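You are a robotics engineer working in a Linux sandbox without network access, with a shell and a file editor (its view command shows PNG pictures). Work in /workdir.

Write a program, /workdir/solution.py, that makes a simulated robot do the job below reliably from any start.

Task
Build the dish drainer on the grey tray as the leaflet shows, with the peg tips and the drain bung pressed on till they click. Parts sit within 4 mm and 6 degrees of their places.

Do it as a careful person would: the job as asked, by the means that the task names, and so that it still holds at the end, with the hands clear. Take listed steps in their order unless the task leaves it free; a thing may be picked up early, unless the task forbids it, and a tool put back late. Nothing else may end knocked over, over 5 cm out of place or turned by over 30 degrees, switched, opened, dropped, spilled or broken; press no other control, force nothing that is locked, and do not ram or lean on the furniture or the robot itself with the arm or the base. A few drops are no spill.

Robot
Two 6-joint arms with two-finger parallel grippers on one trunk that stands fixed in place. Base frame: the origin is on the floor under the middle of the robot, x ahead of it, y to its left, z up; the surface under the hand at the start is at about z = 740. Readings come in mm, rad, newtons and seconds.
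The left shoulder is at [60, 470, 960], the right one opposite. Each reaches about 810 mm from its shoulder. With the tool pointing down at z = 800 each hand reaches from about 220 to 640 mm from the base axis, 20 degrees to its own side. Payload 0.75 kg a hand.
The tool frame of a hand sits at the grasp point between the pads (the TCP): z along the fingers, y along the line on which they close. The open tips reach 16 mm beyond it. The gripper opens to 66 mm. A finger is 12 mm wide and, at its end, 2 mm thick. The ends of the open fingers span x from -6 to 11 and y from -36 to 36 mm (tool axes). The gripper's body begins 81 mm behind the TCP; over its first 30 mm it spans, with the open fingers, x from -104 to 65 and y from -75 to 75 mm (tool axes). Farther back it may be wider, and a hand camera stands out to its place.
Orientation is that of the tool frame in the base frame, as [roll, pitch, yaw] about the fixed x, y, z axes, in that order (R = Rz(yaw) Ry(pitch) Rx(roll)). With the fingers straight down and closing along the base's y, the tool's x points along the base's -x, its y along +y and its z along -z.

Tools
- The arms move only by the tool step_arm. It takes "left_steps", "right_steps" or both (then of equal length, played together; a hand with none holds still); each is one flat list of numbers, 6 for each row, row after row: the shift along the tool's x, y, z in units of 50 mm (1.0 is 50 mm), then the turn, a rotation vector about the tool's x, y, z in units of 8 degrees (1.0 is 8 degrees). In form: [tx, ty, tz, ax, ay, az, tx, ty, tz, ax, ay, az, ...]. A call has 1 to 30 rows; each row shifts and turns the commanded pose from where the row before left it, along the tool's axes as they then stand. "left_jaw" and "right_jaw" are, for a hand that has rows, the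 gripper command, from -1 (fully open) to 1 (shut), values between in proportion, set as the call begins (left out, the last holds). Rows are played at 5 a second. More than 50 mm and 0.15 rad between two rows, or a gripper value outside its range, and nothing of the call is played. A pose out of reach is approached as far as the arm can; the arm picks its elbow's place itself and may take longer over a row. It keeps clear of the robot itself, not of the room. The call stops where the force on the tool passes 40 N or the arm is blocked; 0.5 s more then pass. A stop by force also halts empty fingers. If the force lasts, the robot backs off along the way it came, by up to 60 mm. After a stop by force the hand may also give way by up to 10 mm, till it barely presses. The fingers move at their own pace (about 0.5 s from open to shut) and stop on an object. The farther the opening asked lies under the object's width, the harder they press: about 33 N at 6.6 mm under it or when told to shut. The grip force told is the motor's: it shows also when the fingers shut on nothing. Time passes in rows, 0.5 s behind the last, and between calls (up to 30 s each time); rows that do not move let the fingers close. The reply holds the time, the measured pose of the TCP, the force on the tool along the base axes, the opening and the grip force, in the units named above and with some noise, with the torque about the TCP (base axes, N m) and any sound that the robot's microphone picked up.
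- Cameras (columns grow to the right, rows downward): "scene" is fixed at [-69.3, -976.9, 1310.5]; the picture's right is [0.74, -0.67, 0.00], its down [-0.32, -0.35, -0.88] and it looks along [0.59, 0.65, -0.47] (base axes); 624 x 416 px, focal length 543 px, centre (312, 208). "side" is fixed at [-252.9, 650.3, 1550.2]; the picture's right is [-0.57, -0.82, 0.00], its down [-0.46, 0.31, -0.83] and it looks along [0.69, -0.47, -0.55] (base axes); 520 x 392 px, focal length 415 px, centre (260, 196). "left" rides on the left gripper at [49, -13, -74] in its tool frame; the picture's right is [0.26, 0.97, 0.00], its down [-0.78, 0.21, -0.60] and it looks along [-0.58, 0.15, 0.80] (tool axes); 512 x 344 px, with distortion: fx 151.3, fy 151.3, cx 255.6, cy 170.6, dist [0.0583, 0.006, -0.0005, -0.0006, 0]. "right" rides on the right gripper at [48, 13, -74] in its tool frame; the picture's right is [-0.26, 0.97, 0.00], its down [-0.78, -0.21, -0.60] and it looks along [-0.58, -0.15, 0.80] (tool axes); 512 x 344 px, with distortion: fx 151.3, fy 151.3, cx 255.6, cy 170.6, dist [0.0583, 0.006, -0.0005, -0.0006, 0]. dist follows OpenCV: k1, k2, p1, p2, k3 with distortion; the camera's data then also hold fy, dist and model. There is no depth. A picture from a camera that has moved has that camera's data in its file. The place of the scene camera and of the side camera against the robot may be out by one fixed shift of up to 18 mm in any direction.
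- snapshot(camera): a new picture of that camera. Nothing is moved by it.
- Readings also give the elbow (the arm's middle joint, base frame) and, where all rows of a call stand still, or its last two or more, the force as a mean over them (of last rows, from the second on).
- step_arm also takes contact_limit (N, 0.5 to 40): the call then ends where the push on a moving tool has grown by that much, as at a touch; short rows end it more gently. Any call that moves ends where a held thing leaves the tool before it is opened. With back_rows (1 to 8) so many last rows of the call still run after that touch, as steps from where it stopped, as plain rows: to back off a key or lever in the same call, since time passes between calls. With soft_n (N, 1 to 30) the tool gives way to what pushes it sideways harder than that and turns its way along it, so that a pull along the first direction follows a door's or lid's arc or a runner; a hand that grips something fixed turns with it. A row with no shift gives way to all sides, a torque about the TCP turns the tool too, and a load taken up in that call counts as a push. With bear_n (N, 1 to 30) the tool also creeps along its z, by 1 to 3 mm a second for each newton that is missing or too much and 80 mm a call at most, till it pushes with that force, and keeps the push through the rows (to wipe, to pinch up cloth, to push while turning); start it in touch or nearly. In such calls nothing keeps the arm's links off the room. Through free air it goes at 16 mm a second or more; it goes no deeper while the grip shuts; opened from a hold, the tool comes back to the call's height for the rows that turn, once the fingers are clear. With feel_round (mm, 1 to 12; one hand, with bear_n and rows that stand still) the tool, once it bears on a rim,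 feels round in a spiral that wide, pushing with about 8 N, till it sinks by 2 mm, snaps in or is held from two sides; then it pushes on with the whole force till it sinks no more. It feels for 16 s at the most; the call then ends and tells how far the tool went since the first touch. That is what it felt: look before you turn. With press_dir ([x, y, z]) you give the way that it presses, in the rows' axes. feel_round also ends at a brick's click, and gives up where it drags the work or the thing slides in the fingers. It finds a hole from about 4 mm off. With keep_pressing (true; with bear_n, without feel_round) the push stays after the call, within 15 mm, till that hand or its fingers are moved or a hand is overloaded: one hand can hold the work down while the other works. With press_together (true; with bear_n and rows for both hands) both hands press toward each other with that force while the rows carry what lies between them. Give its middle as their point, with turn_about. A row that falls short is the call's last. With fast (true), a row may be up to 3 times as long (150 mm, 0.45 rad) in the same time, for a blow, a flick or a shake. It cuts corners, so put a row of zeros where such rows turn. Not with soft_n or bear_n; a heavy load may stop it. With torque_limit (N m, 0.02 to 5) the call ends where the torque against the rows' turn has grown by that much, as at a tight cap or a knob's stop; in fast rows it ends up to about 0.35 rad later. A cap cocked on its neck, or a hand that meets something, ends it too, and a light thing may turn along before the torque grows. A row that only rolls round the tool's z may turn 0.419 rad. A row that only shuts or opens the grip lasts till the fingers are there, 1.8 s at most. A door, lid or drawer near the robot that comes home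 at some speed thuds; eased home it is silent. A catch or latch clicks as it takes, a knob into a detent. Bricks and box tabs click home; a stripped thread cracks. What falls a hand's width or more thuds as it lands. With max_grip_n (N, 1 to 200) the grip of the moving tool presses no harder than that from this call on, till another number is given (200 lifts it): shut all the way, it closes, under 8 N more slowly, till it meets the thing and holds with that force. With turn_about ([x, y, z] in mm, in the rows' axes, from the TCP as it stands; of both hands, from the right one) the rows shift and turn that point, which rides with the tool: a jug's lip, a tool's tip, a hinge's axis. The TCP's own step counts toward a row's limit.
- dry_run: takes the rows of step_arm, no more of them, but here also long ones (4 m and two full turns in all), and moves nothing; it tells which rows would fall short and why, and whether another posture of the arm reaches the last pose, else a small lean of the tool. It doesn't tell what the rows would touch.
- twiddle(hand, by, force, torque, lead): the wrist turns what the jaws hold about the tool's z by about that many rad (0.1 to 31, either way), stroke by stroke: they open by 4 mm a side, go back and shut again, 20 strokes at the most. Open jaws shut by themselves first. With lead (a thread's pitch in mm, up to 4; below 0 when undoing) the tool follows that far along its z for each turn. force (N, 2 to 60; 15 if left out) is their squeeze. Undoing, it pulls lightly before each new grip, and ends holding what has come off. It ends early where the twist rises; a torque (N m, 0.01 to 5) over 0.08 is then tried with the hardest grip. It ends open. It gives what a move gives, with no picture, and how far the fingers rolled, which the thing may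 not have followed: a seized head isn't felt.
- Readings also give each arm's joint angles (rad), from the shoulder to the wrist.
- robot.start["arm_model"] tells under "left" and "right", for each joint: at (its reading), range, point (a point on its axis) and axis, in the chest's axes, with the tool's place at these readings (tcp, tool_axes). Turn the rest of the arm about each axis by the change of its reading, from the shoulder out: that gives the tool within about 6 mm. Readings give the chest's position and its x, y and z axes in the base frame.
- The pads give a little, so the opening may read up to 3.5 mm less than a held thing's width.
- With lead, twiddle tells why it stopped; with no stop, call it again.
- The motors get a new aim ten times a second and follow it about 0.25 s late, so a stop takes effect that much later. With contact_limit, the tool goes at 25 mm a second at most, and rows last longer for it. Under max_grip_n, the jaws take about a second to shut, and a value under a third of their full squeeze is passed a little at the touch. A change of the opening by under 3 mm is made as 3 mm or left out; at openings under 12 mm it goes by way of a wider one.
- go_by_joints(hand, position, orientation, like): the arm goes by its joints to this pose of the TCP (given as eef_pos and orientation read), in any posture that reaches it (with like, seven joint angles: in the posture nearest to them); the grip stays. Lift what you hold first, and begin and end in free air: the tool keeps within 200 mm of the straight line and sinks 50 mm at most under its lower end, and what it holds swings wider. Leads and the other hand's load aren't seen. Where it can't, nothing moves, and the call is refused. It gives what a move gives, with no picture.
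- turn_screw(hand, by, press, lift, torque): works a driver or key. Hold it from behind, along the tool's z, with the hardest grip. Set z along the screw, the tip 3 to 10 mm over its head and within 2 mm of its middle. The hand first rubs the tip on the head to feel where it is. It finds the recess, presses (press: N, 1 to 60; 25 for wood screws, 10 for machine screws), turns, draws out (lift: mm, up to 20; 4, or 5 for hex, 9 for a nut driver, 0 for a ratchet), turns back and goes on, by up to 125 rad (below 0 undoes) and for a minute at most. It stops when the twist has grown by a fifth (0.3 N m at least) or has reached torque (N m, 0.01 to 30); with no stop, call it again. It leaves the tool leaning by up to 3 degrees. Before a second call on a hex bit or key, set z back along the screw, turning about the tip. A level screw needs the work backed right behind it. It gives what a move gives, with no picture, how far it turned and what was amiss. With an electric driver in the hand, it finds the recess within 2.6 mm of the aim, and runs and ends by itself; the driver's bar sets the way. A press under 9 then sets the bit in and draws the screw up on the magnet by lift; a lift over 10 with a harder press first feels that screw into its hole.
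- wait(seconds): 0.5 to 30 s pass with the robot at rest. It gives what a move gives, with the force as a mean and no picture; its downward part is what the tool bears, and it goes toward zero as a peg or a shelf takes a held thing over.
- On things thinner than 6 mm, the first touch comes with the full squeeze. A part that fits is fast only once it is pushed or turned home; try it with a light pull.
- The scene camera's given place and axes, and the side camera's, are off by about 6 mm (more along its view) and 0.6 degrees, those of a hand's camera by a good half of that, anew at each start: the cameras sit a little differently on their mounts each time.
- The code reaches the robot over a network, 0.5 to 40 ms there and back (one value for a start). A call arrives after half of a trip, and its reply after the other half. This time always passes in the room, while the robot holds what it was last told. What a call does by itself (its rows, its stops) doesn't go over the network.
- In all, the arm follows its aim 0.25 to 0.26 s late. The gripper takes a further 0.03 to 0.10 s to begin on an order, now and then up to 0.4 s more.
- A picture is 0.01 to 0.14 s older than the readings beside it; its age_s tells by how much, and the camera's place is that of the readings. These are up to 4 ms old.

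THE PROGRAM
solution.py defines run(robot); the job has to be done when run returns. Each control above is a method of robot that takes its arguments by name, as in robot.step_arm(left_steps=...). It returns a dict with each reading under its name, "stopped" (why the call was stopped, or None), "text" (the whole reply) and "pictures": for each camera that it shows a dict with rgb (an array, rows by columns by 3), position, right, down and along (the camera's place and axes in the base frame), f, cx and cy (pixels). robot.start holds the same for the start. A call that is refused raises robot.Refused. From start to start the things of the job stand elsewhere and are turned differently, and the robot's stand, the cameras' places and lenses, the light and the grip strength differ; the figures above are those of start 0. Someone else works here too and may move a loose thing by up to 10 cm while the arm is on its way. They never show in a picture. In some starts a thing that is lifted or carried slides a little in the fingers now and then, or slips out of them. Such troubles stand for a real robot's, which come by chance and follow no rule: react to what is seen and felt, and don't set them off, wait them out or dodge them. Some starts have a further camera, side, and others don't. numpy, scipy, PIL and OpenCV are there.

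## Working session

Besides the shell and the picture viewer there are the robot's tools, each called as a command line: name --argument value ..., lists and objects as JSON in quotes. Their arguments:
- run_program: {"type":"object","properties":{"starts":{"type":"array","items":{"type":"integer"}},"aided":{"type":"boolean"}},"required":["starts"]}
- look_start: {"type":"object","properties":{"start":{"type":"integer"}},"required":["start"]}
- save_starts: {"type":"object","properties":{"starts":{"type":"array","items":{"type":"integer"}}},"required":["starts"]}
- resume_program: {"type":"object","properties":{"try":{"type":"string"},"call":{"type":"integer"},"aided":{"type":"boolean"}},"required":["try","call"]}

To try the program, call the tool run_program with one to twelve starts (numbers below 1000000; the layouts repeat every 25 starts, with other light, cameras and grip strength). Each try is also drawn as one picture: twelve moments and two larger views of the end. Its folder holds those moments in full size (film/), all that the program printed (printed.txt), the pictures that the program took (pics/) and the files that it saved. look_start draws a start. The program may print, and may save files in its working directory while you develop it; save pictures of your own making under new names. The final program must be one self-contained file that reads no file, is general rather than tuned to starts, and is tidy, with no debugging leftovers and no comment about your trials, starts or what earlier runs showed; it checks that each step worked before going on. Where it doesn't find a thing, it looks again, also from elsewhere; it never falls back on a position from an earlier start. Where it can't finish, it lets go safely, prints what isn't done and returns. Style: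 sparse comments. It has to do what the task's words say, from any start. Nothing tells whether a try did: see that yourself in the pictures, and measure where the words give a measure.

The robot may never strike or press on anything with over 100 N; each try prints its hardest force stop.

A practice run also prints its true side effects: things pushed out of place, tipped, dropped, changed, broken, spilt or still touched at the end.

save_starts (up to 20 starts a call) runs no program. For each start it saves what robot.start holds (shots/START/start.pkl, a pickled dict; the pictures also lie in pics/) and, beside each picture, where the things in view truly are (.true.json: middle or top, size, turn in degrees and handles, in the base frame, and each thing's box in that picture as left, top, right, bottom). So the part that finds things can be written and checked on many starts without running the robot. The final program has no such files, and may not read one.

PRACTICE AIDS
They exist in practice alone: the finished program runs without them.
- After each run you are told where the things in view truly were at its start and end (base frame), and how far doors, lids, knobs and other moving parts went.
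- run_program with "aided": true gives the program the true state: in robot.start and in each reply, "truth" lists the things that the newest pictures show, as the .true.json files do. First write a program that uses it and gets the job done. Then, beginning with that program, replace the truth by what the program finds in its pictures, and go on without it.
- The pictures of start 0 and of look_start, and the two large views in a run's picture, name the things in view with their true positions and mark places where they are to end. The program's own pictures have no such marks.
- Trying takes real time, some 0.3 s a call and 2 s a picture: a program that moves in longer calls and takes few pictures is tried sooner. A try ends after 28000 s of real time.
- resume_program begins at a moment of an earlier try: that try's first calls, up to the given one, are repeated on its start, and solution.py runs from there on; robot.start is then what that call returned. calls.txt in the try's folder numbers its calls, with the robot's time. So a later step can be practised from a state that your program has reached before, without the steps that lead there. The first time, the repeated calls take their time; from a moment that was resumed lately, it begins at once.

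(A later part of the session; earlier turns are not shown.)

```bash
cd /workdir; cat dev/src/f_arm.py dev/src/d_links.py dev/src/e_find.py dev/src/g_solid.py
```

```text
OFFSETS = np.array([15, 10, 10, 45, 25, 50]) * 1e-3
WANDER = 1.2e-3
SAG = np.array([0, 2.72, 1.45, 12, 10, 0]) * 1e-3
FRICTION, LOAD_FRICTION = np.array([2.7, 6.8, 8.8, 3.4, 5, 2.8]) * 1e-3, np.array([0, 1.58, 0, 0, 0, 0]) * 1e-3
GIVE = np.array([6, 4, 3.3, 23, 9, 60]) * 1e-3
OPEN = 66.0


def camera_pose(picture):
    return from_axes(picture['position'], picture['right'], picture['down'], picture['along'])


def eased(length, step):
    """Shares of a way for rows that start and end gently."""
    count = int(length / step) + 1 + (length > 0.5 * step) + (length > 2 * step)
    speed = np.minimum(np.minimum(np.arange(count), np.arange(count)[::-1]) + 1, 3)
    return np.cumsum(speed) / speed.sum()


class Arm:
    """An arm as a frame of the map, which holds what has to be added to the joint readings."""

    def __init__(self, world, hand):
        start = world.robot.start
        self.world, self.hand, self.links = world, hand, Links(start, hand)
        self.states, self.errors = world.allot(12), np.zeros(12)
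        world.reset(self.states, np.r_[OFFSETS, [WANDER] * 6])
        self.aim = self.reading = self.links.angles(start, hand)
        self.held, self.grip, self.misses, self.turning, self.trim = None, None, 0, np.zeros(6), np.zeros(6)
        picture = world.picture(hand)
        self.mount = inv(read_pose(start, hand)) @ camera_pose(picture)
        self.camera = Frame(world, self, self.mount, [3.5] * 3 + [0.008] * 3)
        self.lens = View(picture, self.camera)
        self.fingers = [Thing(world, kind, self, pose(), [0.1, 0.2, 0.1] + [0.001] * 3) for kind in ('finger+', 'finger-')]
        self.fingers[0].margin = self.fingers[1].margin = 1.5
        self.width = 0
        world.owners += [self, self.camera]
        self.read(start)

    @property
    def bias(self):
        return self.errors[:6] + self.errors[6:]

    def correct(self, change):
        self.errors = self.errors + change
        self.q = self.reading + self.bias
        self.T = self.links.tool(self.q)
        self.joint_twists = None

    def twists(self):
        if self.joint_twists is None:
            self.joint_twists = np.tile(self.links.twists(self.q), 2)
        result = np.zeros((6, len(self.world.cov)))
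        result[:, self.states] = self.joint_twists
        return result

    def turn_to(self, reading):
        """Takes new joint readings; the part of the errors that goes with the posture fades."""
        kept, cov, states = np.exp(-norm(reading - self.reading) / 0.6), self.world.cov, self.states[6:]
        cov[states, :] *= kept
        cov[:, states] *= kept
        cov[states, states] += WANDER ** 2 * (1 - kept ** 2)
        self.reading = reading
        self.correct(np.r_[np.zeros(6), self.errors[6:] * (kept - 1)])

    def read(self, reply):
        self.turn_to(self.links.angles(reply, self.hand))
        for finger, side in zip(self.fingers, (1, -1)):
            finger.local = pose(EY * side * (reply[self.hand + '_width'] - self.width) / 2) @ finger.local
        self.width = reply[self.hand + '_width']
        self.force = np.array(reply.get(self.hand + '_mean force', reply[self.hand + '_ft_force']))

    def snapshot(self):
        picture = self.world.picture(self.hand)
        self.turn_to(self.links.refine(self.reading, camera_pose(picture) @ inv(self.mount)))
        view = View(picture, self.camera)
        view.reading, view.fingers, view.blockers = self.reading, self.fingers, self.world.other(self).parts(2.5)
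        return view

    def parts(self, margin=0):
        return hand_parts(self.width, self.T, margin) + [placed('forearm', self.links.chain(self.q)[2], margin)]

    def aim_for(self, q, turning):
        """The joint command that brings the arm to q against its sag and its friction."""
        load = self.links.weight_torques(q)
        return q - self.bias - SAG * load + (FRICTION + LOAD_FRICTION * np.abs(load)) * np.tanh(turning / 7e-4)

    def push_for(self, force, at):
        """What to add to the joint command for the arm to press with that force at that point."""
        return GIVE * (self.links.twists(self.q).T @ np.r_[force, np.cross(at, force)]) * 1e-3

    def jump(self, aim):
        """Sets the joint command outright, for short moves that have to be exact."""
        T = self.links.tool(aim)
        try:
            reply = self.world.call('go_by_joints', hand=self.hand, position=T[:3, 3].tolist(),
                                    orientation=Rotation.from_matrix(T[:3, :3]).as_euler('xyz').tolist(),
                                    like=np.insert(aim * self.links.signs, 2, 0).tolist())
        except self.world.robot.Refused:
            return self.play(np.linspace(self.aim, aim, 4)[[1, 2, 3, 3]])
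        self.aim = aim
        return reply

    def anchor(self, T=None):
        """Makes the command known again, and lets the arm rest where it is, or at a pose close to that."""
        self.jump(self.aim_for(self.q if T is None else self.links.solve(T), np.zeros(6)))

    def settle(self, T, back):
        """Comes to a pose from a little way back, so that every joint ends turning one known way, and learns the miss."""
        q = self.links.solve(T)
        ahead = q - self.links.solve(pose(back) @ T)
        self.turning = np.where(ahead < 0, -1.0, 1.0)
        self.jump(self.aim_for(q - self.turning * np.maximum(np.abs(ahead), 0.003), -self.turning))
        self.advance(T)
        self.trim = np.clip(self.trim + q - self.q, -0.015, 0.015)

    def advance(self, T, extra=0):
        """Goes on the way it settled."""
        return self.jump(self.aim_for(self.links.solve(T), self.turning) + self.trim + extra)

    def bear_along(self, poses, forces, at):
        """Goes on from a touch through the poses, pressing at a point with a force for each."""
        aims, path = [], self.links.solve(np.array(poses))
        for last, q, force in zip(path, path[1:], forces):
            self.turning = np.where(np.abs(q - last) > 1e-3, np.sign(q - last), self.turning)
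            aims.append(self.aim_for(q, self.turning) + self.trim + self.push_for(force, at))
        return self.play(np.array(aims))

    def play(self, aims, opening=None, **options):
        """Sends joint commands as rows; a stop ends it."""
        if opening is not None:
            options[self.hand + '_jaw'] = float(np.clip(1 - 2 * opening / OPEN, -1, 1))
        aims = np.vstack([np.linspace(a, b, int(self.span(a, b) / 42) + 2)[1:] for a, b in zip([self.aim, *aims], aims)])
        for first in range(0, len(aims), 30):
            poses = self.links.tool(np.vstack([self.aim, aims[first:first + 30]]))
            steps = inv(poses[:-1]) @ poses[1:]
            rows = np.hstack([steps[:, :3, 3] / 50, rotvec(steps) / (8 * DEG)]).round(6)
            reply = self.world.call('step_arm', **{self.hand + '_steps': rows.ravel().tolist()}, **options)
            self.aim = aims[first:first + 30][-1]
            if reply['stopped']:
                break
        return reply

    def follow(self, path, opening=None, rest=1, **options):
        """Goes through true joint angles, one row each."""
        aims, last, turning, self.trim = [], self.q, np.zeros(6), np.zeros(6)
        for q in path:
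            turning = q - last if (q != last).any() else turning
            aims.append(self.aim_for(q, turning))
            last = q
        return self.play(np.array(aims + aims[-1:] * rest), opening, **options)

    def nearest(self, T):
        """Joint angles for the pose, or for one near it that is within easy reach."""
        way = T[:3, 3] - T[:3, 2] * self.links.palm - self.links.shoulder
        q = self.links.solve(pose(-unit(way) * max(norm(way) - 585, 0)) @ T)
        return np.clip(q, self.links.low + 0.11, self.links.high - 0.11)

    def span(self, start, end):
        """How far the tool goes between two postures; a turn counts as its arc at 300 mm."""
        poses = self.links.tool(np.linspace(start, end, 13))
        steps = inv(poses[:-1]) @ poses[1:]
        return 12 * max(norm(steps[:, :3, 3]).max(), 300 * norm(rotvec(steps)).max())

    def swing(self, start, end, step=34):
        """Joint angles on the straight way between two postures."""
        return list(start + (end - start) * eased(max(self.span(start, end), 150 * np.abs(end - start).max()), step)[:, None])

    def line(self, start, end, step=20):
        """Joint angles on the straight way between two tool poses."""
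        shift, turn = offset(start, end)
        shares = eased(max(norm(shift), 300 * norm(turn)), step)
        return list(self.links.solve(np.array([blend(start, end, share) for share in shares])))
JOINTS = [0, 1, 3, 4, 5, 6]


def about(axis, angle):
    """Stacked turns about the y axis (1) or the z axis (2)."""
    T = np.zeros(np.shape(angle) + (4, 4)) + np.eye(4)
    i, j = (axis + 1) % 3, (axis + 2) % 3
    T[..., i, i] = T[..., j, j] = np.cos(angle)
    T[..., j, i] = np.sin(angle)
    T[..., i, j] = -T[..., j, i]
    return T


def read_pose(reply, hand):
    return pose(reply[hand + '_eef_pos'], Rotation.from_euler('xyz', reply[hand + '_orientation']).as_rotvec())


class Links:
    """An arm's geometry. Its joints turn about z, y, y, z, y and z."""

    def __init__(self, start, hand):
        model = start['arm_model'][hand]
        at, axes, limits, points = (np.array(model[key])[JOINTS] for key in ('at', 'axis', 'range', 'point'))
        shoulder, elbow, wrist = points[[1, 2, 4]]
        self.signs = np.sign([axes[0, 2], 1, 1, axes[3] @ (wrist - elbow), 1, axes[5] @ (model['tcp'] - wrist)])
        low, high = np.sort(limits * self.signs[:, None]).T
        self.low, self.high = np.maximum(low, [-9, -9, -9, -1.9, 0.2, -9]), np.minimum(high, [9, 9, 2.7, 1.9, 9, 9])
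        self.shoulder = shoulder + np.round(start['chest position'], -1)
        self.upper = (elbow - shoulder) @ (about(2, at[0] * self.signs[0]) @ about(1, at[1]))[:3, :3] * [1, 0, 1]
        self.fore, self.palm = norm(wrist - elbow), norm(model['tcp'] - wrist)
        self.steps = pose([self.shoulder, 0 * EZ, self.upper, EZ * self.fore, 0 * EZ, 0 * EZ])

    def chain(self, q):
        """The frames of the six joints and of the tool."""
        frames = [np.eye(4)]
        for i, axis in enumerate((2, 1, 1, 2, 1, 2)):
            frames.append(frames[-1] @ self.steps[i] @ about(axis, q[..., i]))
        return np.stack(frames[1:] + [frames[-1] @ pose(EZ * self.palm)], -3)

    def tool(self, q):
        return self.chain(q)[..., 6, :, :]

    def twists(self, q):
        frames = self.chain(q)
        return screw(frames[range(6), :3, (2, 1, 1, 2, 1, 2)], frames[:6, :3, 3])

    def jacobian(self, q):
        """Speed of the TCP and spin of the tool for each joint."""
        result = self.twists(q)
        result[:3] += np.cross(result[3:].T, self.tool(q)[:3, 3]).T
        return result

    def solve(self, T):
        """Joint angles for tool poses, with the elbow up; the elbow is straight where the arm falls short."""
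        way = T[..., :3, 3] - T[..., :3, 2] * self.palm - self.shoulder
        length, kink = norm(self.upper), np.arctan2(self.upper[0], self.upper[2])
        bend = np.arccos(np.clip((dot(way, way) - length ** 2 - self.fore ** 2) / (2 * length * self.fore), -1, 1))
        waist = np.arctan2(way[..., 1], way[..., 0])
        lift = np.arctan2(norm(way[..., :2]), way[..., 2]) - kink
        lift = lift - np.arctan2(self.fore * np.sin(bend), length + self.fore * np.cos(bend))
        R = about(1, -lift - bend - kink) @ about(2, -waist) @ T
        return np.stack([waist, lift, bend + kink, np.arctan2(R[..., 1, 2], R[..., 0, 2]),
                         np.arccos(np.clip(R[..., 2, 2], -1, 1)), np.arctan2(R[..., 2, 1], -R[..., 2, 0])], -1)

    def refine(self, q, T):
        """Coarse joint readings, refined by the finer reading of the pose."""
        weight = np.array([10] * 3 + [1500] * 3)
        rows = np.vstack([self.jacobian(q) * weight[:, None], np.eye(6) * 400])
        return q + np.linalg.lstsq(rows, np.r_[np.r_[offset(self.tool(q), T)] * weight, np.zeros(6)], rcond=None)[0]

    def angles(self, reply, hand):
        return self.refine(np.array(reply[hand + '_joint angles'])[JOINTS] * self.signs, read_pose(reply, hand))

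    def weight_torques(self, q):
        """Roughly what the links' weight does at each joint, in N m."""
        frames = self.chain(q)
        points, axes = frames[:, :3, 3], frames[range(6), :3, (2, 1, 1, 2, 1, 2)]
        middles = np.array([points[1] + points[2], points[2] + points[4], 1.2 * points[4] + 0.8 * points[6]]) / 2
        borne = (np.arange(6)[:, None] < [2, 4, 6]) * [0.8, 1.0, 1.0] * 9.81e-3
        return (borne * np.cross(middles - points[:6, None], axes[:, None])[..., 2]).sum(1)
def lying(kind, turn):
    """The pose in which a thing, turned so, touches a surface at height 0."""
    T = pose(turn=turn)
    marks, probes = moved_marks(SHAPES[kind].marks, T), SHAPES[kind].probes
    lowest = min(marks[:, 2].min(), (carry(T, probes[:, :3])[:, 2] - probes[:, 3]).min())
    middle = (marks[:, :3].min(0) + marks[:, :3].max(0)) / 2
    return pose((-middle[0], -middle[1], -lowest)) @ T


RESTS = {kind: [(lying(kind, EX * tilt * DEG), span) for tilt, span in ways] for kind, ways in {
    'tray': [(0, FULL)], 'hoop rail': [(0, np.pi), (90, np.pi)], 'peg rail': [(0, np.pi), (90, np.pi)],
    'hoop': [(90, FULL)], 'peg': [(90, np.pi)], 'tip': [(0, 0), (180, 0), (90, FULL)], 'bung': [(0, 0), (180, 0), (90, FULL)],
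    'cup': [(0, 0), (90, FULL)], 'strainer': [(0, 0), (100.5, FULL)]}.items()}
RESTS.update(bench=[(pose(), 30 * DEG)], holder=[(lying('holder', 0 * EX), 90 * DEG)])
SNAPPING = ('tip', 'bung')
ROUND = SNAPPING + ('cup', 'strainer')
LEANS = {kind: [(pose(turn=EZ * yaw) @ lying(kind, EX * tilt * DEG), 0.04 * (tilt > 0) + 0.2 * (tilt > 120 and kind not in SNAPPING))
                for tilt in range(0, 181, 15) for yaw in np.linspace(0, FULL, int(23 * np.sin(tilt * DEG)) + 1, endpoint=False)]
         for kind in ROUND}
UNSEEN = 30
CHROMA = (np.eye(3) - 1 / 3) * np.sqrt(2) + 1 / (3 * np.sqrt(3))


def from_above(kind, rest, count):
    """Some of the edges that a thing at rest shows from above: points, outward bearings and tints."""
    marks, eye = SHAPES[kind].marks, np.array([1.0, 2, 1e4])
    points, along, tint, facing = outline(moved_marks(marks, rest), eye, EZ)
    shown = (facing > 0) & (np.abs(along[:, 2]) < 0.5) & ~hidden(eye, points, [placed(kind, rest, -0.3)])
    ways = (shown * np.sqrt(marks[:, 13]))[:, None] * along[:, :2] ** 2
    share = np.cumsum(ways @ ways.sum(0) ** -0.5)
    pick = np.searchsorted(share, (np.arange(count) + 0.5) / count * share[-1])
    return points[pick], np.arctan2(-along[pick, 0], along[pick, 1]), np.where('rail' in kind, BRIGHT, tint[pick])


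class Mosaic:
    """The edges of some frozen views, laid on level planes, in which things are sought."""

    def __init__(self, views, low, high, cell=2.5):
        self.views, self.cell, self.layers, self.guesses = views, cell, {}, {}
        self.grid = np.moveaxis(np.mgrid[low[0]:high[0]:cell, low[1]:high[1]:cell], 0, -1).astype(np.float32)

    def layer(self, z):
        """At each cell: the edges' mean doubled direction, their mean change of colour, and if it was seen."""
        if z not in self.layers:
            points = np.dstack([self.grid, np.full(self.grid.shape[:2], z, np.float32)])
            total, weights = np.zeros(points.shape[:2] + (14,), np.float32), np.zeros(points.shape[:2], np.float32)
            for view in self.views:
                seen = carry(inv(view.camera.T).astype(np.float32), points)
                pixels = view.project(seen).astype(np.float32)
                weight = cv2.remap(view.clear, pixels, None, cv2.INTER_NEAREST) * (seen[..., 2] > 20)
                if not weight.any():
                    continue
                weight = weight / (dot(seen, seen) / (view.focal[0] * (view.camera.T[2, 3] - z)) + 1) ** 3
                flat = cv2.remap(np.log(smoothed(view) + 40) @ CHROMA.astype(np.float32), pixels, None, cv2.INTER_LINEAR)
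                flat = cv2.GaussianBlur(flat, (0, 0), 0.6)
                gx, gy = (cv2.Sobel(flat, cv2.CV_32F, i, 1 - i, scale=1 / 8) for i in (0, 1))
                xx, yy = dot(gx, gx)[..., None], dot(gy, gy)[..., None]
                faint, bold = (1 / np.sqrt(xx + yy + floor ** 2) for floor in (0.03, 0.2))
                total += np.dstack([(xx - yy) * faint ** 2, 2 * dot(gx, gy)[..., None] * faint ** 2,
                                    gx * faint, gy * faint, gx * bold, gy * bold]) * weight[..., None]
                weights += weight
            self.layers[z] = np.moveaxis(total * 127 / (weights[..., None] + 1e-9), -1, 0).round().astype(np.int8, order='C'), weights > 0
        return self.layers[z]

    def response(self, z, bearing, tint):
        """From 0 to 255 at each cell: how much it is like an edge with that outward bearing and tint."""
        fields, seen = self.layer(z)

        def mixed(first, weights):
            return sum(field * np.float32(weight / 127) for field, weight in zip(fields[first:], weights))

        strength = np.maximum(mixed(0, [np.cos(2 * bearing), np.sin(2 * bearing)]), 0)
        agrees = mixed(8 if tint == RED else 2, -np.outer([np.cos(bearing), np.sin(bearing)], unit(TINTS[tint] @ CHROMA)).ravel())
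        strength = agrees if tint == RED else strength * (0.8 if tint == ANY else np.clip(0.55 + 1.5 * agrees, 0.1, 1))
        return np.where(seen, np.uint8(strength.clip(0, 1) * 255), np.uint8(UNSEEN))

    def seek(self, kind, rest, span, floor, count, allowed=1):
        """The likeliest poses of a thing that lies so on a surface at that height, with their scores."""
        points, bearings, tints = from_above(kind, rest, 120 if kind in ('tray', 'bench') else 56)
        radius = norm(points[:, :2]).max()
        pad, (rows, columns) = int(radius / self.cell) + 2, self.grid.shape[:2]
        heights = np.round((points[:, 2] + floor) / 4) * 4
        best, best_yaw, maps = np.zeros((rows, columns), np.float32), np.zeros((rows, columns), np.float32), {}
        for yaw in np.linspace(-span / 2, span / 2, int(span * radius / self.cell / 1.3) + 1, endpoint=False):
            cells = np.round(carry(pose(turn=EZ * yaw), points)[:, :2] / self.cell).astype(int) + pad
            total = np.zeros((rows, columns), np.uint16)
            for (i, j), z, sector, tint in zip(cells, heights, np.round((bearings + yaw) / FULL * 24) % 24, tints):
                if (z, sector, tint) not in maps:
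                    maps[z, sector, tint] = np.pad(self.response(z, sector * FULL / 24, tint), pad, constant_values=UNSEEN)
                total += maps[z, sector, tint][i:i + rows, j:j + columns]
            best_yaw[total > best] = yaw
            np.maximum(best, total, out=best)
        best *= allowed / np.float32(255 * len(points))
        found = []
        for _ in range(count):
            i, j = np.unravel_index(best.argmax(), best.shape)
            found.append((best[i, j], pose((*self.grid[i, j], floor), EZ * best_yaw[i, j]) @ rest))
            near = (self.grid - self.grid[i, j]) @ about(2, best_yaw[i, j])[:2, :2]
            best[(np.abs(near) < np.maximum(np.abs(points[:, :2]).max(0) * 0.6, 12)).all(-1)] = 0
        return found
class Solid:
    """Some placed shapes as one body, for telling how far it is from others."""

    def __init__(self, things):
        rods, planes, probes = [np.zeros((0, 7))], [], [np.zeros((0, 4))]
        for thing in things:
            T, shape = thing.T, thing.shape
            rods.append(np.c_[carry(T, shape.rods[:, :3]), carry(T, shape.rods[:, 3:6]), shape.rods[:, 6]])
            planes += [hull @ inv(T) for hull in shape.hulls]
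            probes.append(np.c_[carry(T, shape.probes[:, :3]), shape.probes[:, 3]])
        rods, self.probes = np.vstack(rods), np.vstack(probes).astype(np.float32)
        self.centres, self.radii = ((rods[:, :3] + rods[:, 3:6]) / 2).astype(np.float32), rods[:, 6].astype(np.float32)
        self.halves, self.axes = norm(rods[:, :3] - self.centres).astype(np.float32), unit(rods[:, :3] - self.centres).astype(np.float32)
        self.planes = np.vstack(planes + [[0, 0, 0, 999]]).astype(np.float32)
        self.firsts = np.cumsum([0] + [len(hull) for hull in planes])

    def distance(self, points):
        points = points.astype(np.float32)
        result = np.maximum.reduceat(self.planes[:, :3] @ points.T + self.planes[:, 3:], self.firsts).min(0)
        if len(self.radii):
            along = points @ self.axes.T - dot(self.centres, self.axes)
            square = dot(points, points)[:, None] - 2 * points @ self.centres.T + dot(self.centres, self.centres) - along ** 2
            result = np.minimum(result, np.maximum(np.sqrt(np.abs(square)) - self.radii, np.abs(along) - self.halves).min(1))
        return result

    def gap(self, other, T):
        """The distance to another solid that is carried by T."""
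        theirs, ours = carry(T, other.probes[:, :3]), self.probes
        ours = ours[((ours[:, :3] > theirs.min(0) - 30) & (ours[:, :3] < theirs.max(0) + 30)).all(1)]
        return min((self.distance(theirs) - other.probes[:, 3]).min(),
                   (other.distance(carry(inv(T), ours[:, :3])) - ours[:, 3]).min(initial=99))
```

```bash
cd /workdir; cat dev/src/a_math.py dev/src/b_shapes.py
```

```text
"""Builds the dish drainer: rails, hoops, pegs, tips, bung, cup and strainer, in the leaflet's order.

The hand cameras are matched against models of the parts. One filter keeps the poses of all things
and the errors of both arms, so every grasp and fit is aimed by what the last picture showed.
Lengths are in mm and angles in rad.
"""
import contextlib
import copy
import functools
import itertools
from types import SimpleNamespace

import cv2
import numpy as np
from scipy.spatial import ConvexHull
from scipy.spatial.transform import Rotation

EX, EY, EZ = np.eye(3)
DEG = np.pi / 180
TABLE_Z, MAT_Z = 740.0, 750.0
inv = np.linalg.inv


def dot(a, b):
    return np.einsum('...i,...i->...', a, b)


def norm(v):
    return np.sqrt(dot(v, v))


def unit(v):
    return v / np.maximum(norm(v), 1e-9)[..., None]


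def cross(a, b):
    return a[..., [1, 2, 0]] * b[..., [2, 0, 1]] - a[..., [2, 0, 1]] * b[..., [1, 2, 0]]


def pose(p=(0, 0, 0), turn=(0, 0, 0)):
    """Poses from positions and rotation vectors, single or stacked."""
    p, turn = np.asarray(p, float), np.array(turn, float)
    T = np.zeros(max(p.shape[:-1], turn.shape[:-1]) + (4, 4))
    T[..., :3, :3] = cv2.Rodrigues(turn)[0] if turn.ndim == 1 else Rotation.from_rotvec(turn).as_matrix()
    T[..., :3, 3] = p
    T[..., 3, 3] = 1
    return T


def from_axes(p, *axes):
    T = pose(p)
    u, _, v = np.linalg.svd(np.column_stack(axes))
    T[:3, :3] = u @ v
    return T


def spin(turn, about=(0, 0, 0)):
    T = pose(about, turn)
    T[..., :3, 3] -= T[..., :3, :3] @ about
    return T


def rotvec(T):
    return Rotation.from_matrix(T[..., :3, :3]).as_rotvec()


def carry(T, points):
    return points @ np.swapaxes(T[..., :3, :3], -1, -2) + (T[..., None, :3, 3] if T.ndim > 2 else T[:3, 3])


def offset(a, b):
    """The shift and the turn that lead from pose a to pose b."""
    return b[:3, 3] - a[:3, 3], rotvec(b @ inv(a))


def blend(a, b, share):
    shift, turn = offset(a, b)
    return pose(shift * share) @ spin(turn * share, a[:3, 3]) @ a


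def screw(axes, through):
    """Twists (velocity at the origin, then spin) of unit turns about the axes, as columns."""
    return np.vstack([cross(through, axes).T, axes.T])
FULL = 2 * np.pi
ANY, BRIGHT, DARK, WARM, PALE, COOL, GREEN, RED, LIT = range(9)
TINTS = np.array([[0, 0, 0], [1, 1, 1], [-1, -1, -1], [3, 1, -4], [4, 2.5, -1.5], [-1, -2, 3], [-3, 3, 0], [3, -3, 0]], np.float32) / 3


class Shape:
    """The edges of a thing that show in a picture, and the solids that hide what lies behind it.

    A mark is a point on an edge: place, direction, the two faces' normals, radius (on a rod's outline),
    length, and how the inside differs in colour across a crease and across the outline (LIT: the upper face is brighter).
    """

    def __init__(self, tint):
        self.tint, self.marks, self.rods = tint, np.zeros((0, 16)), np.zeros((0, 7))
        self.hulls, self.corners, self.probes = [], [], np.zeros((0, 4))

    @property
    def middle(self):
        return (self.probes[:, :3].min(0) + self.probes[:, :3].max(0)) / 2

    @property
    def size(self):
        return np.ptp(self.probes[:, :3], axis=0).max()

    def probe(self, a, b, radius, spacing):
        """Balls along a line, by which the thing's distance from others is taken."""
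        points = np.linspace(a, b, int(norm(b - a) / spacing) + 2)
        self.probes = np.unique(np.vstack([self.probes, np.c_[points, np.full(len(points), radius)].round(2)]), axis=0)

    def mark(self, points, along, face, other, radius, length, crease, outline):
        columns = [np.broadcast_to(v, points.shape) for v in (points, along, face, other)]
        rest = np.tile([radius, length, crease, self.tint if outline is None else outline], (len(points), 1))
        self.marks = np.vstack([self.marks, np.hstack(columns + [rest])])

    def line(self, a, b, face, other, count, crease=ANY, outline=None):
        a, b = np.array(a, float), np.array(b, float)
        along = unit(np.cross(face, other))
        share = (np.arange(count)[:, None] + 0.5) / count
        self.mark(a + (b - a) * share, along, face, other, 0, norm(b - a) / count, crease, outline)

    def ring(self, centre, radius, count, up=1, wall=1, crease=BRIGHT, outline=None, arc=(0, 2 * np.pi)):
        """A round edge of a face that looks up or down; its wall looks outward (1) or inward (-1)."""
        angle = arc[0] + (np.arange(count) + 0.5) / count * (arc[1] - arc[0])
        out = np.c_[np.cos(angle), np.sin(angle), np.zeros(count)]
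        other = out if wall > 0 else EZ * up
        self.mark(centre + radius * out, np.cross(EZ * up, out * wall), EZ * up, other, 0,
                  radius * (arc[1] - arc[0]) / count, crease, outline)

    def rod(self, a, b, radius, count, outline=None):
        a, b = np.array(a, float), np.array(b, float)
        self.rods = np.vstack([self.rods, np.r_[a, b, radius]])
        if radius < 6.5 and norm(b - a) > 8:
            self.probe(a + unit(b - a) * radius, b - unit(b - a) * radius, radius, 5)
        else:
            for angle in np.linspace(0, FULL, int(radius / 2) + 5, endpoint=False):
                out = radius * np.array([np.cos(angle), np.sin(angle), 0])
                self.probe(a + out, b + out, 0, 20)
        for side in (1, -1) if count else ():
            points = a + (b - a) * (np.arange(count)[:, None] + 0.5) / count
            self.mark(points, side * unit(b - a), 0, 0, radius, norm(b - a) / count, ANY, outline)

    def hull(self, corners, spacing=20):
        corners = np.array(corners, float)
        planes = np.unique(ConvexHull(corners).equations.round(4), axis=0)
        self.corners.append(corners)
        self.hulls.append(planes)
        touching = np.abs(corners @ planes[:, :3].T + planes[:, 3]) < 0.05
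        for i, j in itertools.combinations(range(len(corners)), 2):
            if (touching[i] & touching[j]).sum() > 1:
                self.probe(corners[i], corners[j], 0, spacing)

    def box(self, low, high, counts):
        self.hull(list(itertools.product(*zip(low, high))))
        for (i, j, k), si, sj in itertools.product(((2, 1, 0), (2, 0, 1), (0, 1, 2)), (0, 1), (0, 1)):
            a = np.array(low, float)
            a[i], a[j] = (low, high)[si][i], (low, high)[sj][j]
            b = a.copy()
            b[k] = high[k]
            self.line(a, b, np.eye(3)[i] * (2 * si - 1), np.eye(3)[j] * (2 * sj - 1), counts[k], LIT)

    def rounded(self, low, high, radius, z, counts, **style):
        (x0, y0), (x1, y1) = np.add(low, radius), np.subtract(high, radius)
        corners = np.array([(x1, y1, z), (x0, y1, z), (x0, y0, z), (x1, y0, z)], float)
        for i, out in enumerate((EY, -EX, -EY, EX)):
            self.ring(corners[i], radius, 4, arc=(i * np.pi / 2, (i + 1) * np.pi / 2), **style)
            self.line(corners[i] + out * radius, corners[(i + 1) % 4] + out * radius, EZ, out, counts[i % 2], **style)


class D:
    floor, rim_z, rim_x, rim_y, rim_r = 5, 15, 160, 110, 17.4
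    pin_r, pin_top, pin_z, pin_h = 4.2, 3, 17, 22
    hx, hy0, hy1, hp, py, pp = -36, -76, 20, 104, 80, 118
    ring_x, ring_y, ring_r, ring_ri, ring_z = 118, -58, 32.2, 28.7, 18
    boss_x, boss_y, boss_r, boss_ri, boss_z = 122, 28, 8, 4, 13.3
    pinhole, hole, peghole = 4.63, 3.2, 6.2
    ho_x0, ho_x1, ho_y, ho_z = -147.4, 64.8, 104, 22
    mat_x0, mat_x1, mat_y0, mat_y1 = -250.3, 77.5, -749, 129.5
    hoop_w, hoop_z, hoop_c, hoop_r = 48, 88, 23.3, 3
    peg_r, peg_top = 6, 5.2
    tip_r, tip_z, tip_r1, tip_r2, tip_ri, peg_h = 10, 11.4, 10, 8, 6.3, 117.3
    cup_ri, str_t, str_r, knob_r, knob_z, knob_z2 = 25, 4, 3.9, 8.1, 78.7, 87.6
    bung_r, bung_z, bung_r2, bung_h, bung_ri = 12, 11, 5.9, 21.2, 8.3
    fax, faz, fbx, fbz, ffx, ffy, fox, foy, fay = 4.7, 16.4, -4.7, 14.7, -29.4, 7.6, 16.8, 24.3, 2.3


def tray_shape():
    s = Shape(COOL)
    s.rounded((-D.rim_x, -D.rim_y), (D.rim_x, D.rim_y), D.rim_r, D.rim_z, (50, 34), crease=BRIGHT)
    s.hull(list(itertools.product((-156, 156), (-106, 106), (0, D.floor))))
    pins = [(D.hx + g * D.hp, y) for g in (-1, 1) for y in (D.hy0, D.hy1)] + [(g * D.pp, D.py) for g in (-1, 1)]
    for x, y in pins:
        s.rod((x, y, D.floor), (x, y, D.pin_z), D.pin_r, 5, ANY)
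        s.ring((x, y, D.pin_h), D.pin_top, 10, outline=BRIGHT)
    s.ring((D.ring_x, D.ring_y, D.ring_z), D.ring_r, 60, outline=BRIGHT)
    s.ring((D.ring_x, D.ring_y, D.ring_z), D.ring_ri, 56, wall=-1)
    s.ring((D.boss_x, D.boss_y, D.boss_z), D.boss_r, 20, outline=BRIGHT)
    s.ring((D.boss_x, D.boss_y, D.boss_z), D.boss_ri, 12, wall=-1)
    s.probes = np.vstack([s.probes, s.marks[:, :4] * [1, 1, 1, 0]])
    return s


def rail_shape(tint, length, width, height, holes):
    s = Shape(tint)
    s.box((-length / 2, -width / 2, 0), (length / 2, width / 2, height), (50, 5, 4))
    for x, radius in holes:
        s.ring((x, 0, height), radius, 14, wall=-1)
    return s


def bench_shape(mat, holder):
    """The green mat, the packing block on it, or both; from the middle of the hoops."""
    s = Shape(PALE)
    if mat:
        s.rounded((D.mat_x0, D.mat_y0), (D.mat_x1, D.mat_y1), 15, 0, (55, 145), crease=BRIGHT, outline=GREEN)
    if holder:
        s.box((D.ho_x0, -D.ho_y, 0), (D.ho_x1, D.ho_y, D.ho_z), (40, 40, 4))
    return s


def hoop_shape():
    s = Shape(ANY)
    bend = [(D.hoop_w - D.hoop_c * (1 - np.cos(a)), D.hoop_z - D.hoop_c * (1 - np.sin(a))) for a in np.linspace(0, np.pi / 2, 5)]
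    half = [(D.hoop_w, 2)] + bend
    path = half + [(-x, z) for x, z in half[::-1]]
    for (x0, z0), (x1, z1) in zip(path, path[1:]):
        s.rod((x0, 0, z0), (x1, 0, z1), D.hoop_r, 24 if np.hypot(x1 - x0, z1 - z0) > 20 else 4)
    for x in (-D.hoop_w, D.hoop_w):
        s.ring((x, 0, 0.6), 1.9, 8, up=-1, crease=ANY)
        s.probe(np.array([x, 0, 3]), np.array([x, 0, 4]), D.hoop_r, 5)
    return s


def stack_shape(tint, *steps):
    """A round thing from its steps: bottom, top, and the radius at each of the two."""
    s = Shape(tint)
    for z0, z1, r0, r1 in steps:
        count, inner = int(r0 * 1.2) + 16, ANY if z0 else None
        s.rod((0, 0, z0), (0, 0, z1), (r0 + r1) / 2, int((z1 - z0) / 3) + 1, inner)
        s.ring((0, 0, z0), r0, count, up=-1, crease=LIT, outline=inner)
        s.ring((0, 0, z1), r1, count, crease=LIT, outline=inner)
    return s


def finger_shape(side):
    """From the pad's plane; it looks toward -y if side is 1."""
    s, flip = Shape(DARK), np.array([1, side, 1])
    tip, heel, back, knee = np.array([(D.fax, 0, D.faz), (D.fbx, 0, D.fbz), (D.ffx, D.ffy, -60), (D.fox, D.foy, -38)]) * flip
    thick = EY * side * D.fay
    s.hull([tip, heel, back, knee, tip + thick, heel + thick, flip * (18.7, 5.7, -40), flip * (-20, 25, -60)])
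    s.hull([flip * (x, y, z) for x, z in ((18.7, -39), (25, -44), (27.5, -51), (25, -58), (19.5, -61), (-19, -60)) for y in (6, 24)])
    s.hull([flip * c for c in itertools.product((-20, 19.5), (7, 25), (-81, -60))])
    for a, b, out, count in ((tip + thick, blend_points(tip + thick, knee, 0.55), EY * side + EX, 16), (tip, heel, EZ, 4),
                             (heel, blend_points(heel, back, 0.85), -EX - EY * side, 20)):
        eye = np.array([48, -side * 20, -74]) - a
        along = unit(b - a) * np.sign(np.cross(b - a, eye) @ out)
        s.mark(a + (b - a) * (np.arange(count)[:, None] + 0.5) / count, along, unit(eye), unit(eye), 0, norm(b - a) / count, DARK, DARK)
    return s


def blocks_shape(spacing, *blocks):
    s = Shape(ANY)
    for spans in blocks:
        s.hull(list(itertools.product(*spans)), spacing)
    return s


def room_shape():
    """The table, the mat and the leaflet, from the middle of the hoops."""
    s = blocks_shape(1e4, ((-330, 600), (-1200, 1200), (-60, TABLE_Z - MAT_Z)), ((D.mat_x0, D.mat_x1), (D.mat_y0, D.mat_y1), (-20, 0)))
    s.hull([(x, y, z) for x, z in ((115, -10), (400, -10), (255, 280), (400, 280)) for y in (-480, 50)], 1e4)
    return s


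def blend_points(a, b, share):
    return a + (b - a) * share


def make_shapes():
    cup = stack_shape(COOL, (0, 72, 28, 28))
    cup.ring((0, 0, 72), D.cup_ri, 40, wall=-1)
    tip = stack_shape(RED, (0, D.tip_z, D.tip_r, D.tip_r), (D.tip_z, 16, D.tip_r1, D.tip_r2))
    tip.ring((0, 0, 0), D.tip_ri, 20, up=-1, wall=-1)
    bung = stack_shape(DARK, (0, D.bung_z, D.bung_r, D.bung_r), (D.bung_z, D.bung_h, D.bung_r2, D.bung_r2))
    bung.ring((0, 0, 0), D.bung_ri, 20, up=-1, wall=-1)
    return {
        'bench': bench_shape(True, True), 'mat': bench_shape(True, False), 'holder': bench_shape(False, True),
        'tray': tray_shape(), 'hoop': hoop_shape(), 'cup': cup, 'tip': tip, 'bung': bung,
        'hoop rail': rail_shape(PALE, 230, 22, 22, [(x, D.hole) for x in range(-85, 86, 34)] + [(x, D.pinhole) for x in (-D.hp, D.hp)]),
        'peg rail': rail_shape(WARM, 260, 26, 24, [(x, D.peghole) for x in (-85, 0, 85)] + [(x, D.pinhole) for x in (-D.pp, D.pp)]),
        'peg': stack_shape(ANY, (0, D.peg_h, D.peg_r, D.peg_r)),
        'strainer': stack_shape(ANY, (0, D.str_t, 24, 24), (D.str_t, D.knob_z, D.str_r, D.str_r), (D.knob_z, D.knob_z2, D.knob_r, D.knob_r)),
        'finger+': finger_shape(1), 'finger-': finger_shape(-1), 'room': room_shape(),
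        'stand': blocks_shape(1e4, ((-200, 195), (-660, 660), (600, 840))),
        'forearm': blocks_shape(40, ((-42, 42), (-45, 45), (-30, 300))),
        'palm': blocks_shape(25, ((-36, 27), (-78, 78), (-120, -79)), ((-110, -30), (-28, 28), (-160, -100)),
                             ((20, 68), (-32, 32), (-100, -65)), ((-42, 42), (-45, 45), (-245, -120)))}


SHAPES = make_shapes()


def squeezed(kind, share):
    """The shape of a soft round thing that is pressed along y to that share of its width."""
    shape = copy.deepcopy(SHAPES[kind])
    shape.marks[:, [1, 4, 12]] *= share
    shape.rods[:, 6] *= share
    return shape


def placed(kind, T, margin=0):
    return SimpleNamespace(T=T, shape=SHAPES[kind], margin=margin)


def hand_parts(opening, T=np.eye(4), margin=0):
    return [placed(kind, T @ pose(EY * side * opening / 2), margin) for kind, side in (('palm', 0), ('finger+', 1), ('finger-', -1))]
```

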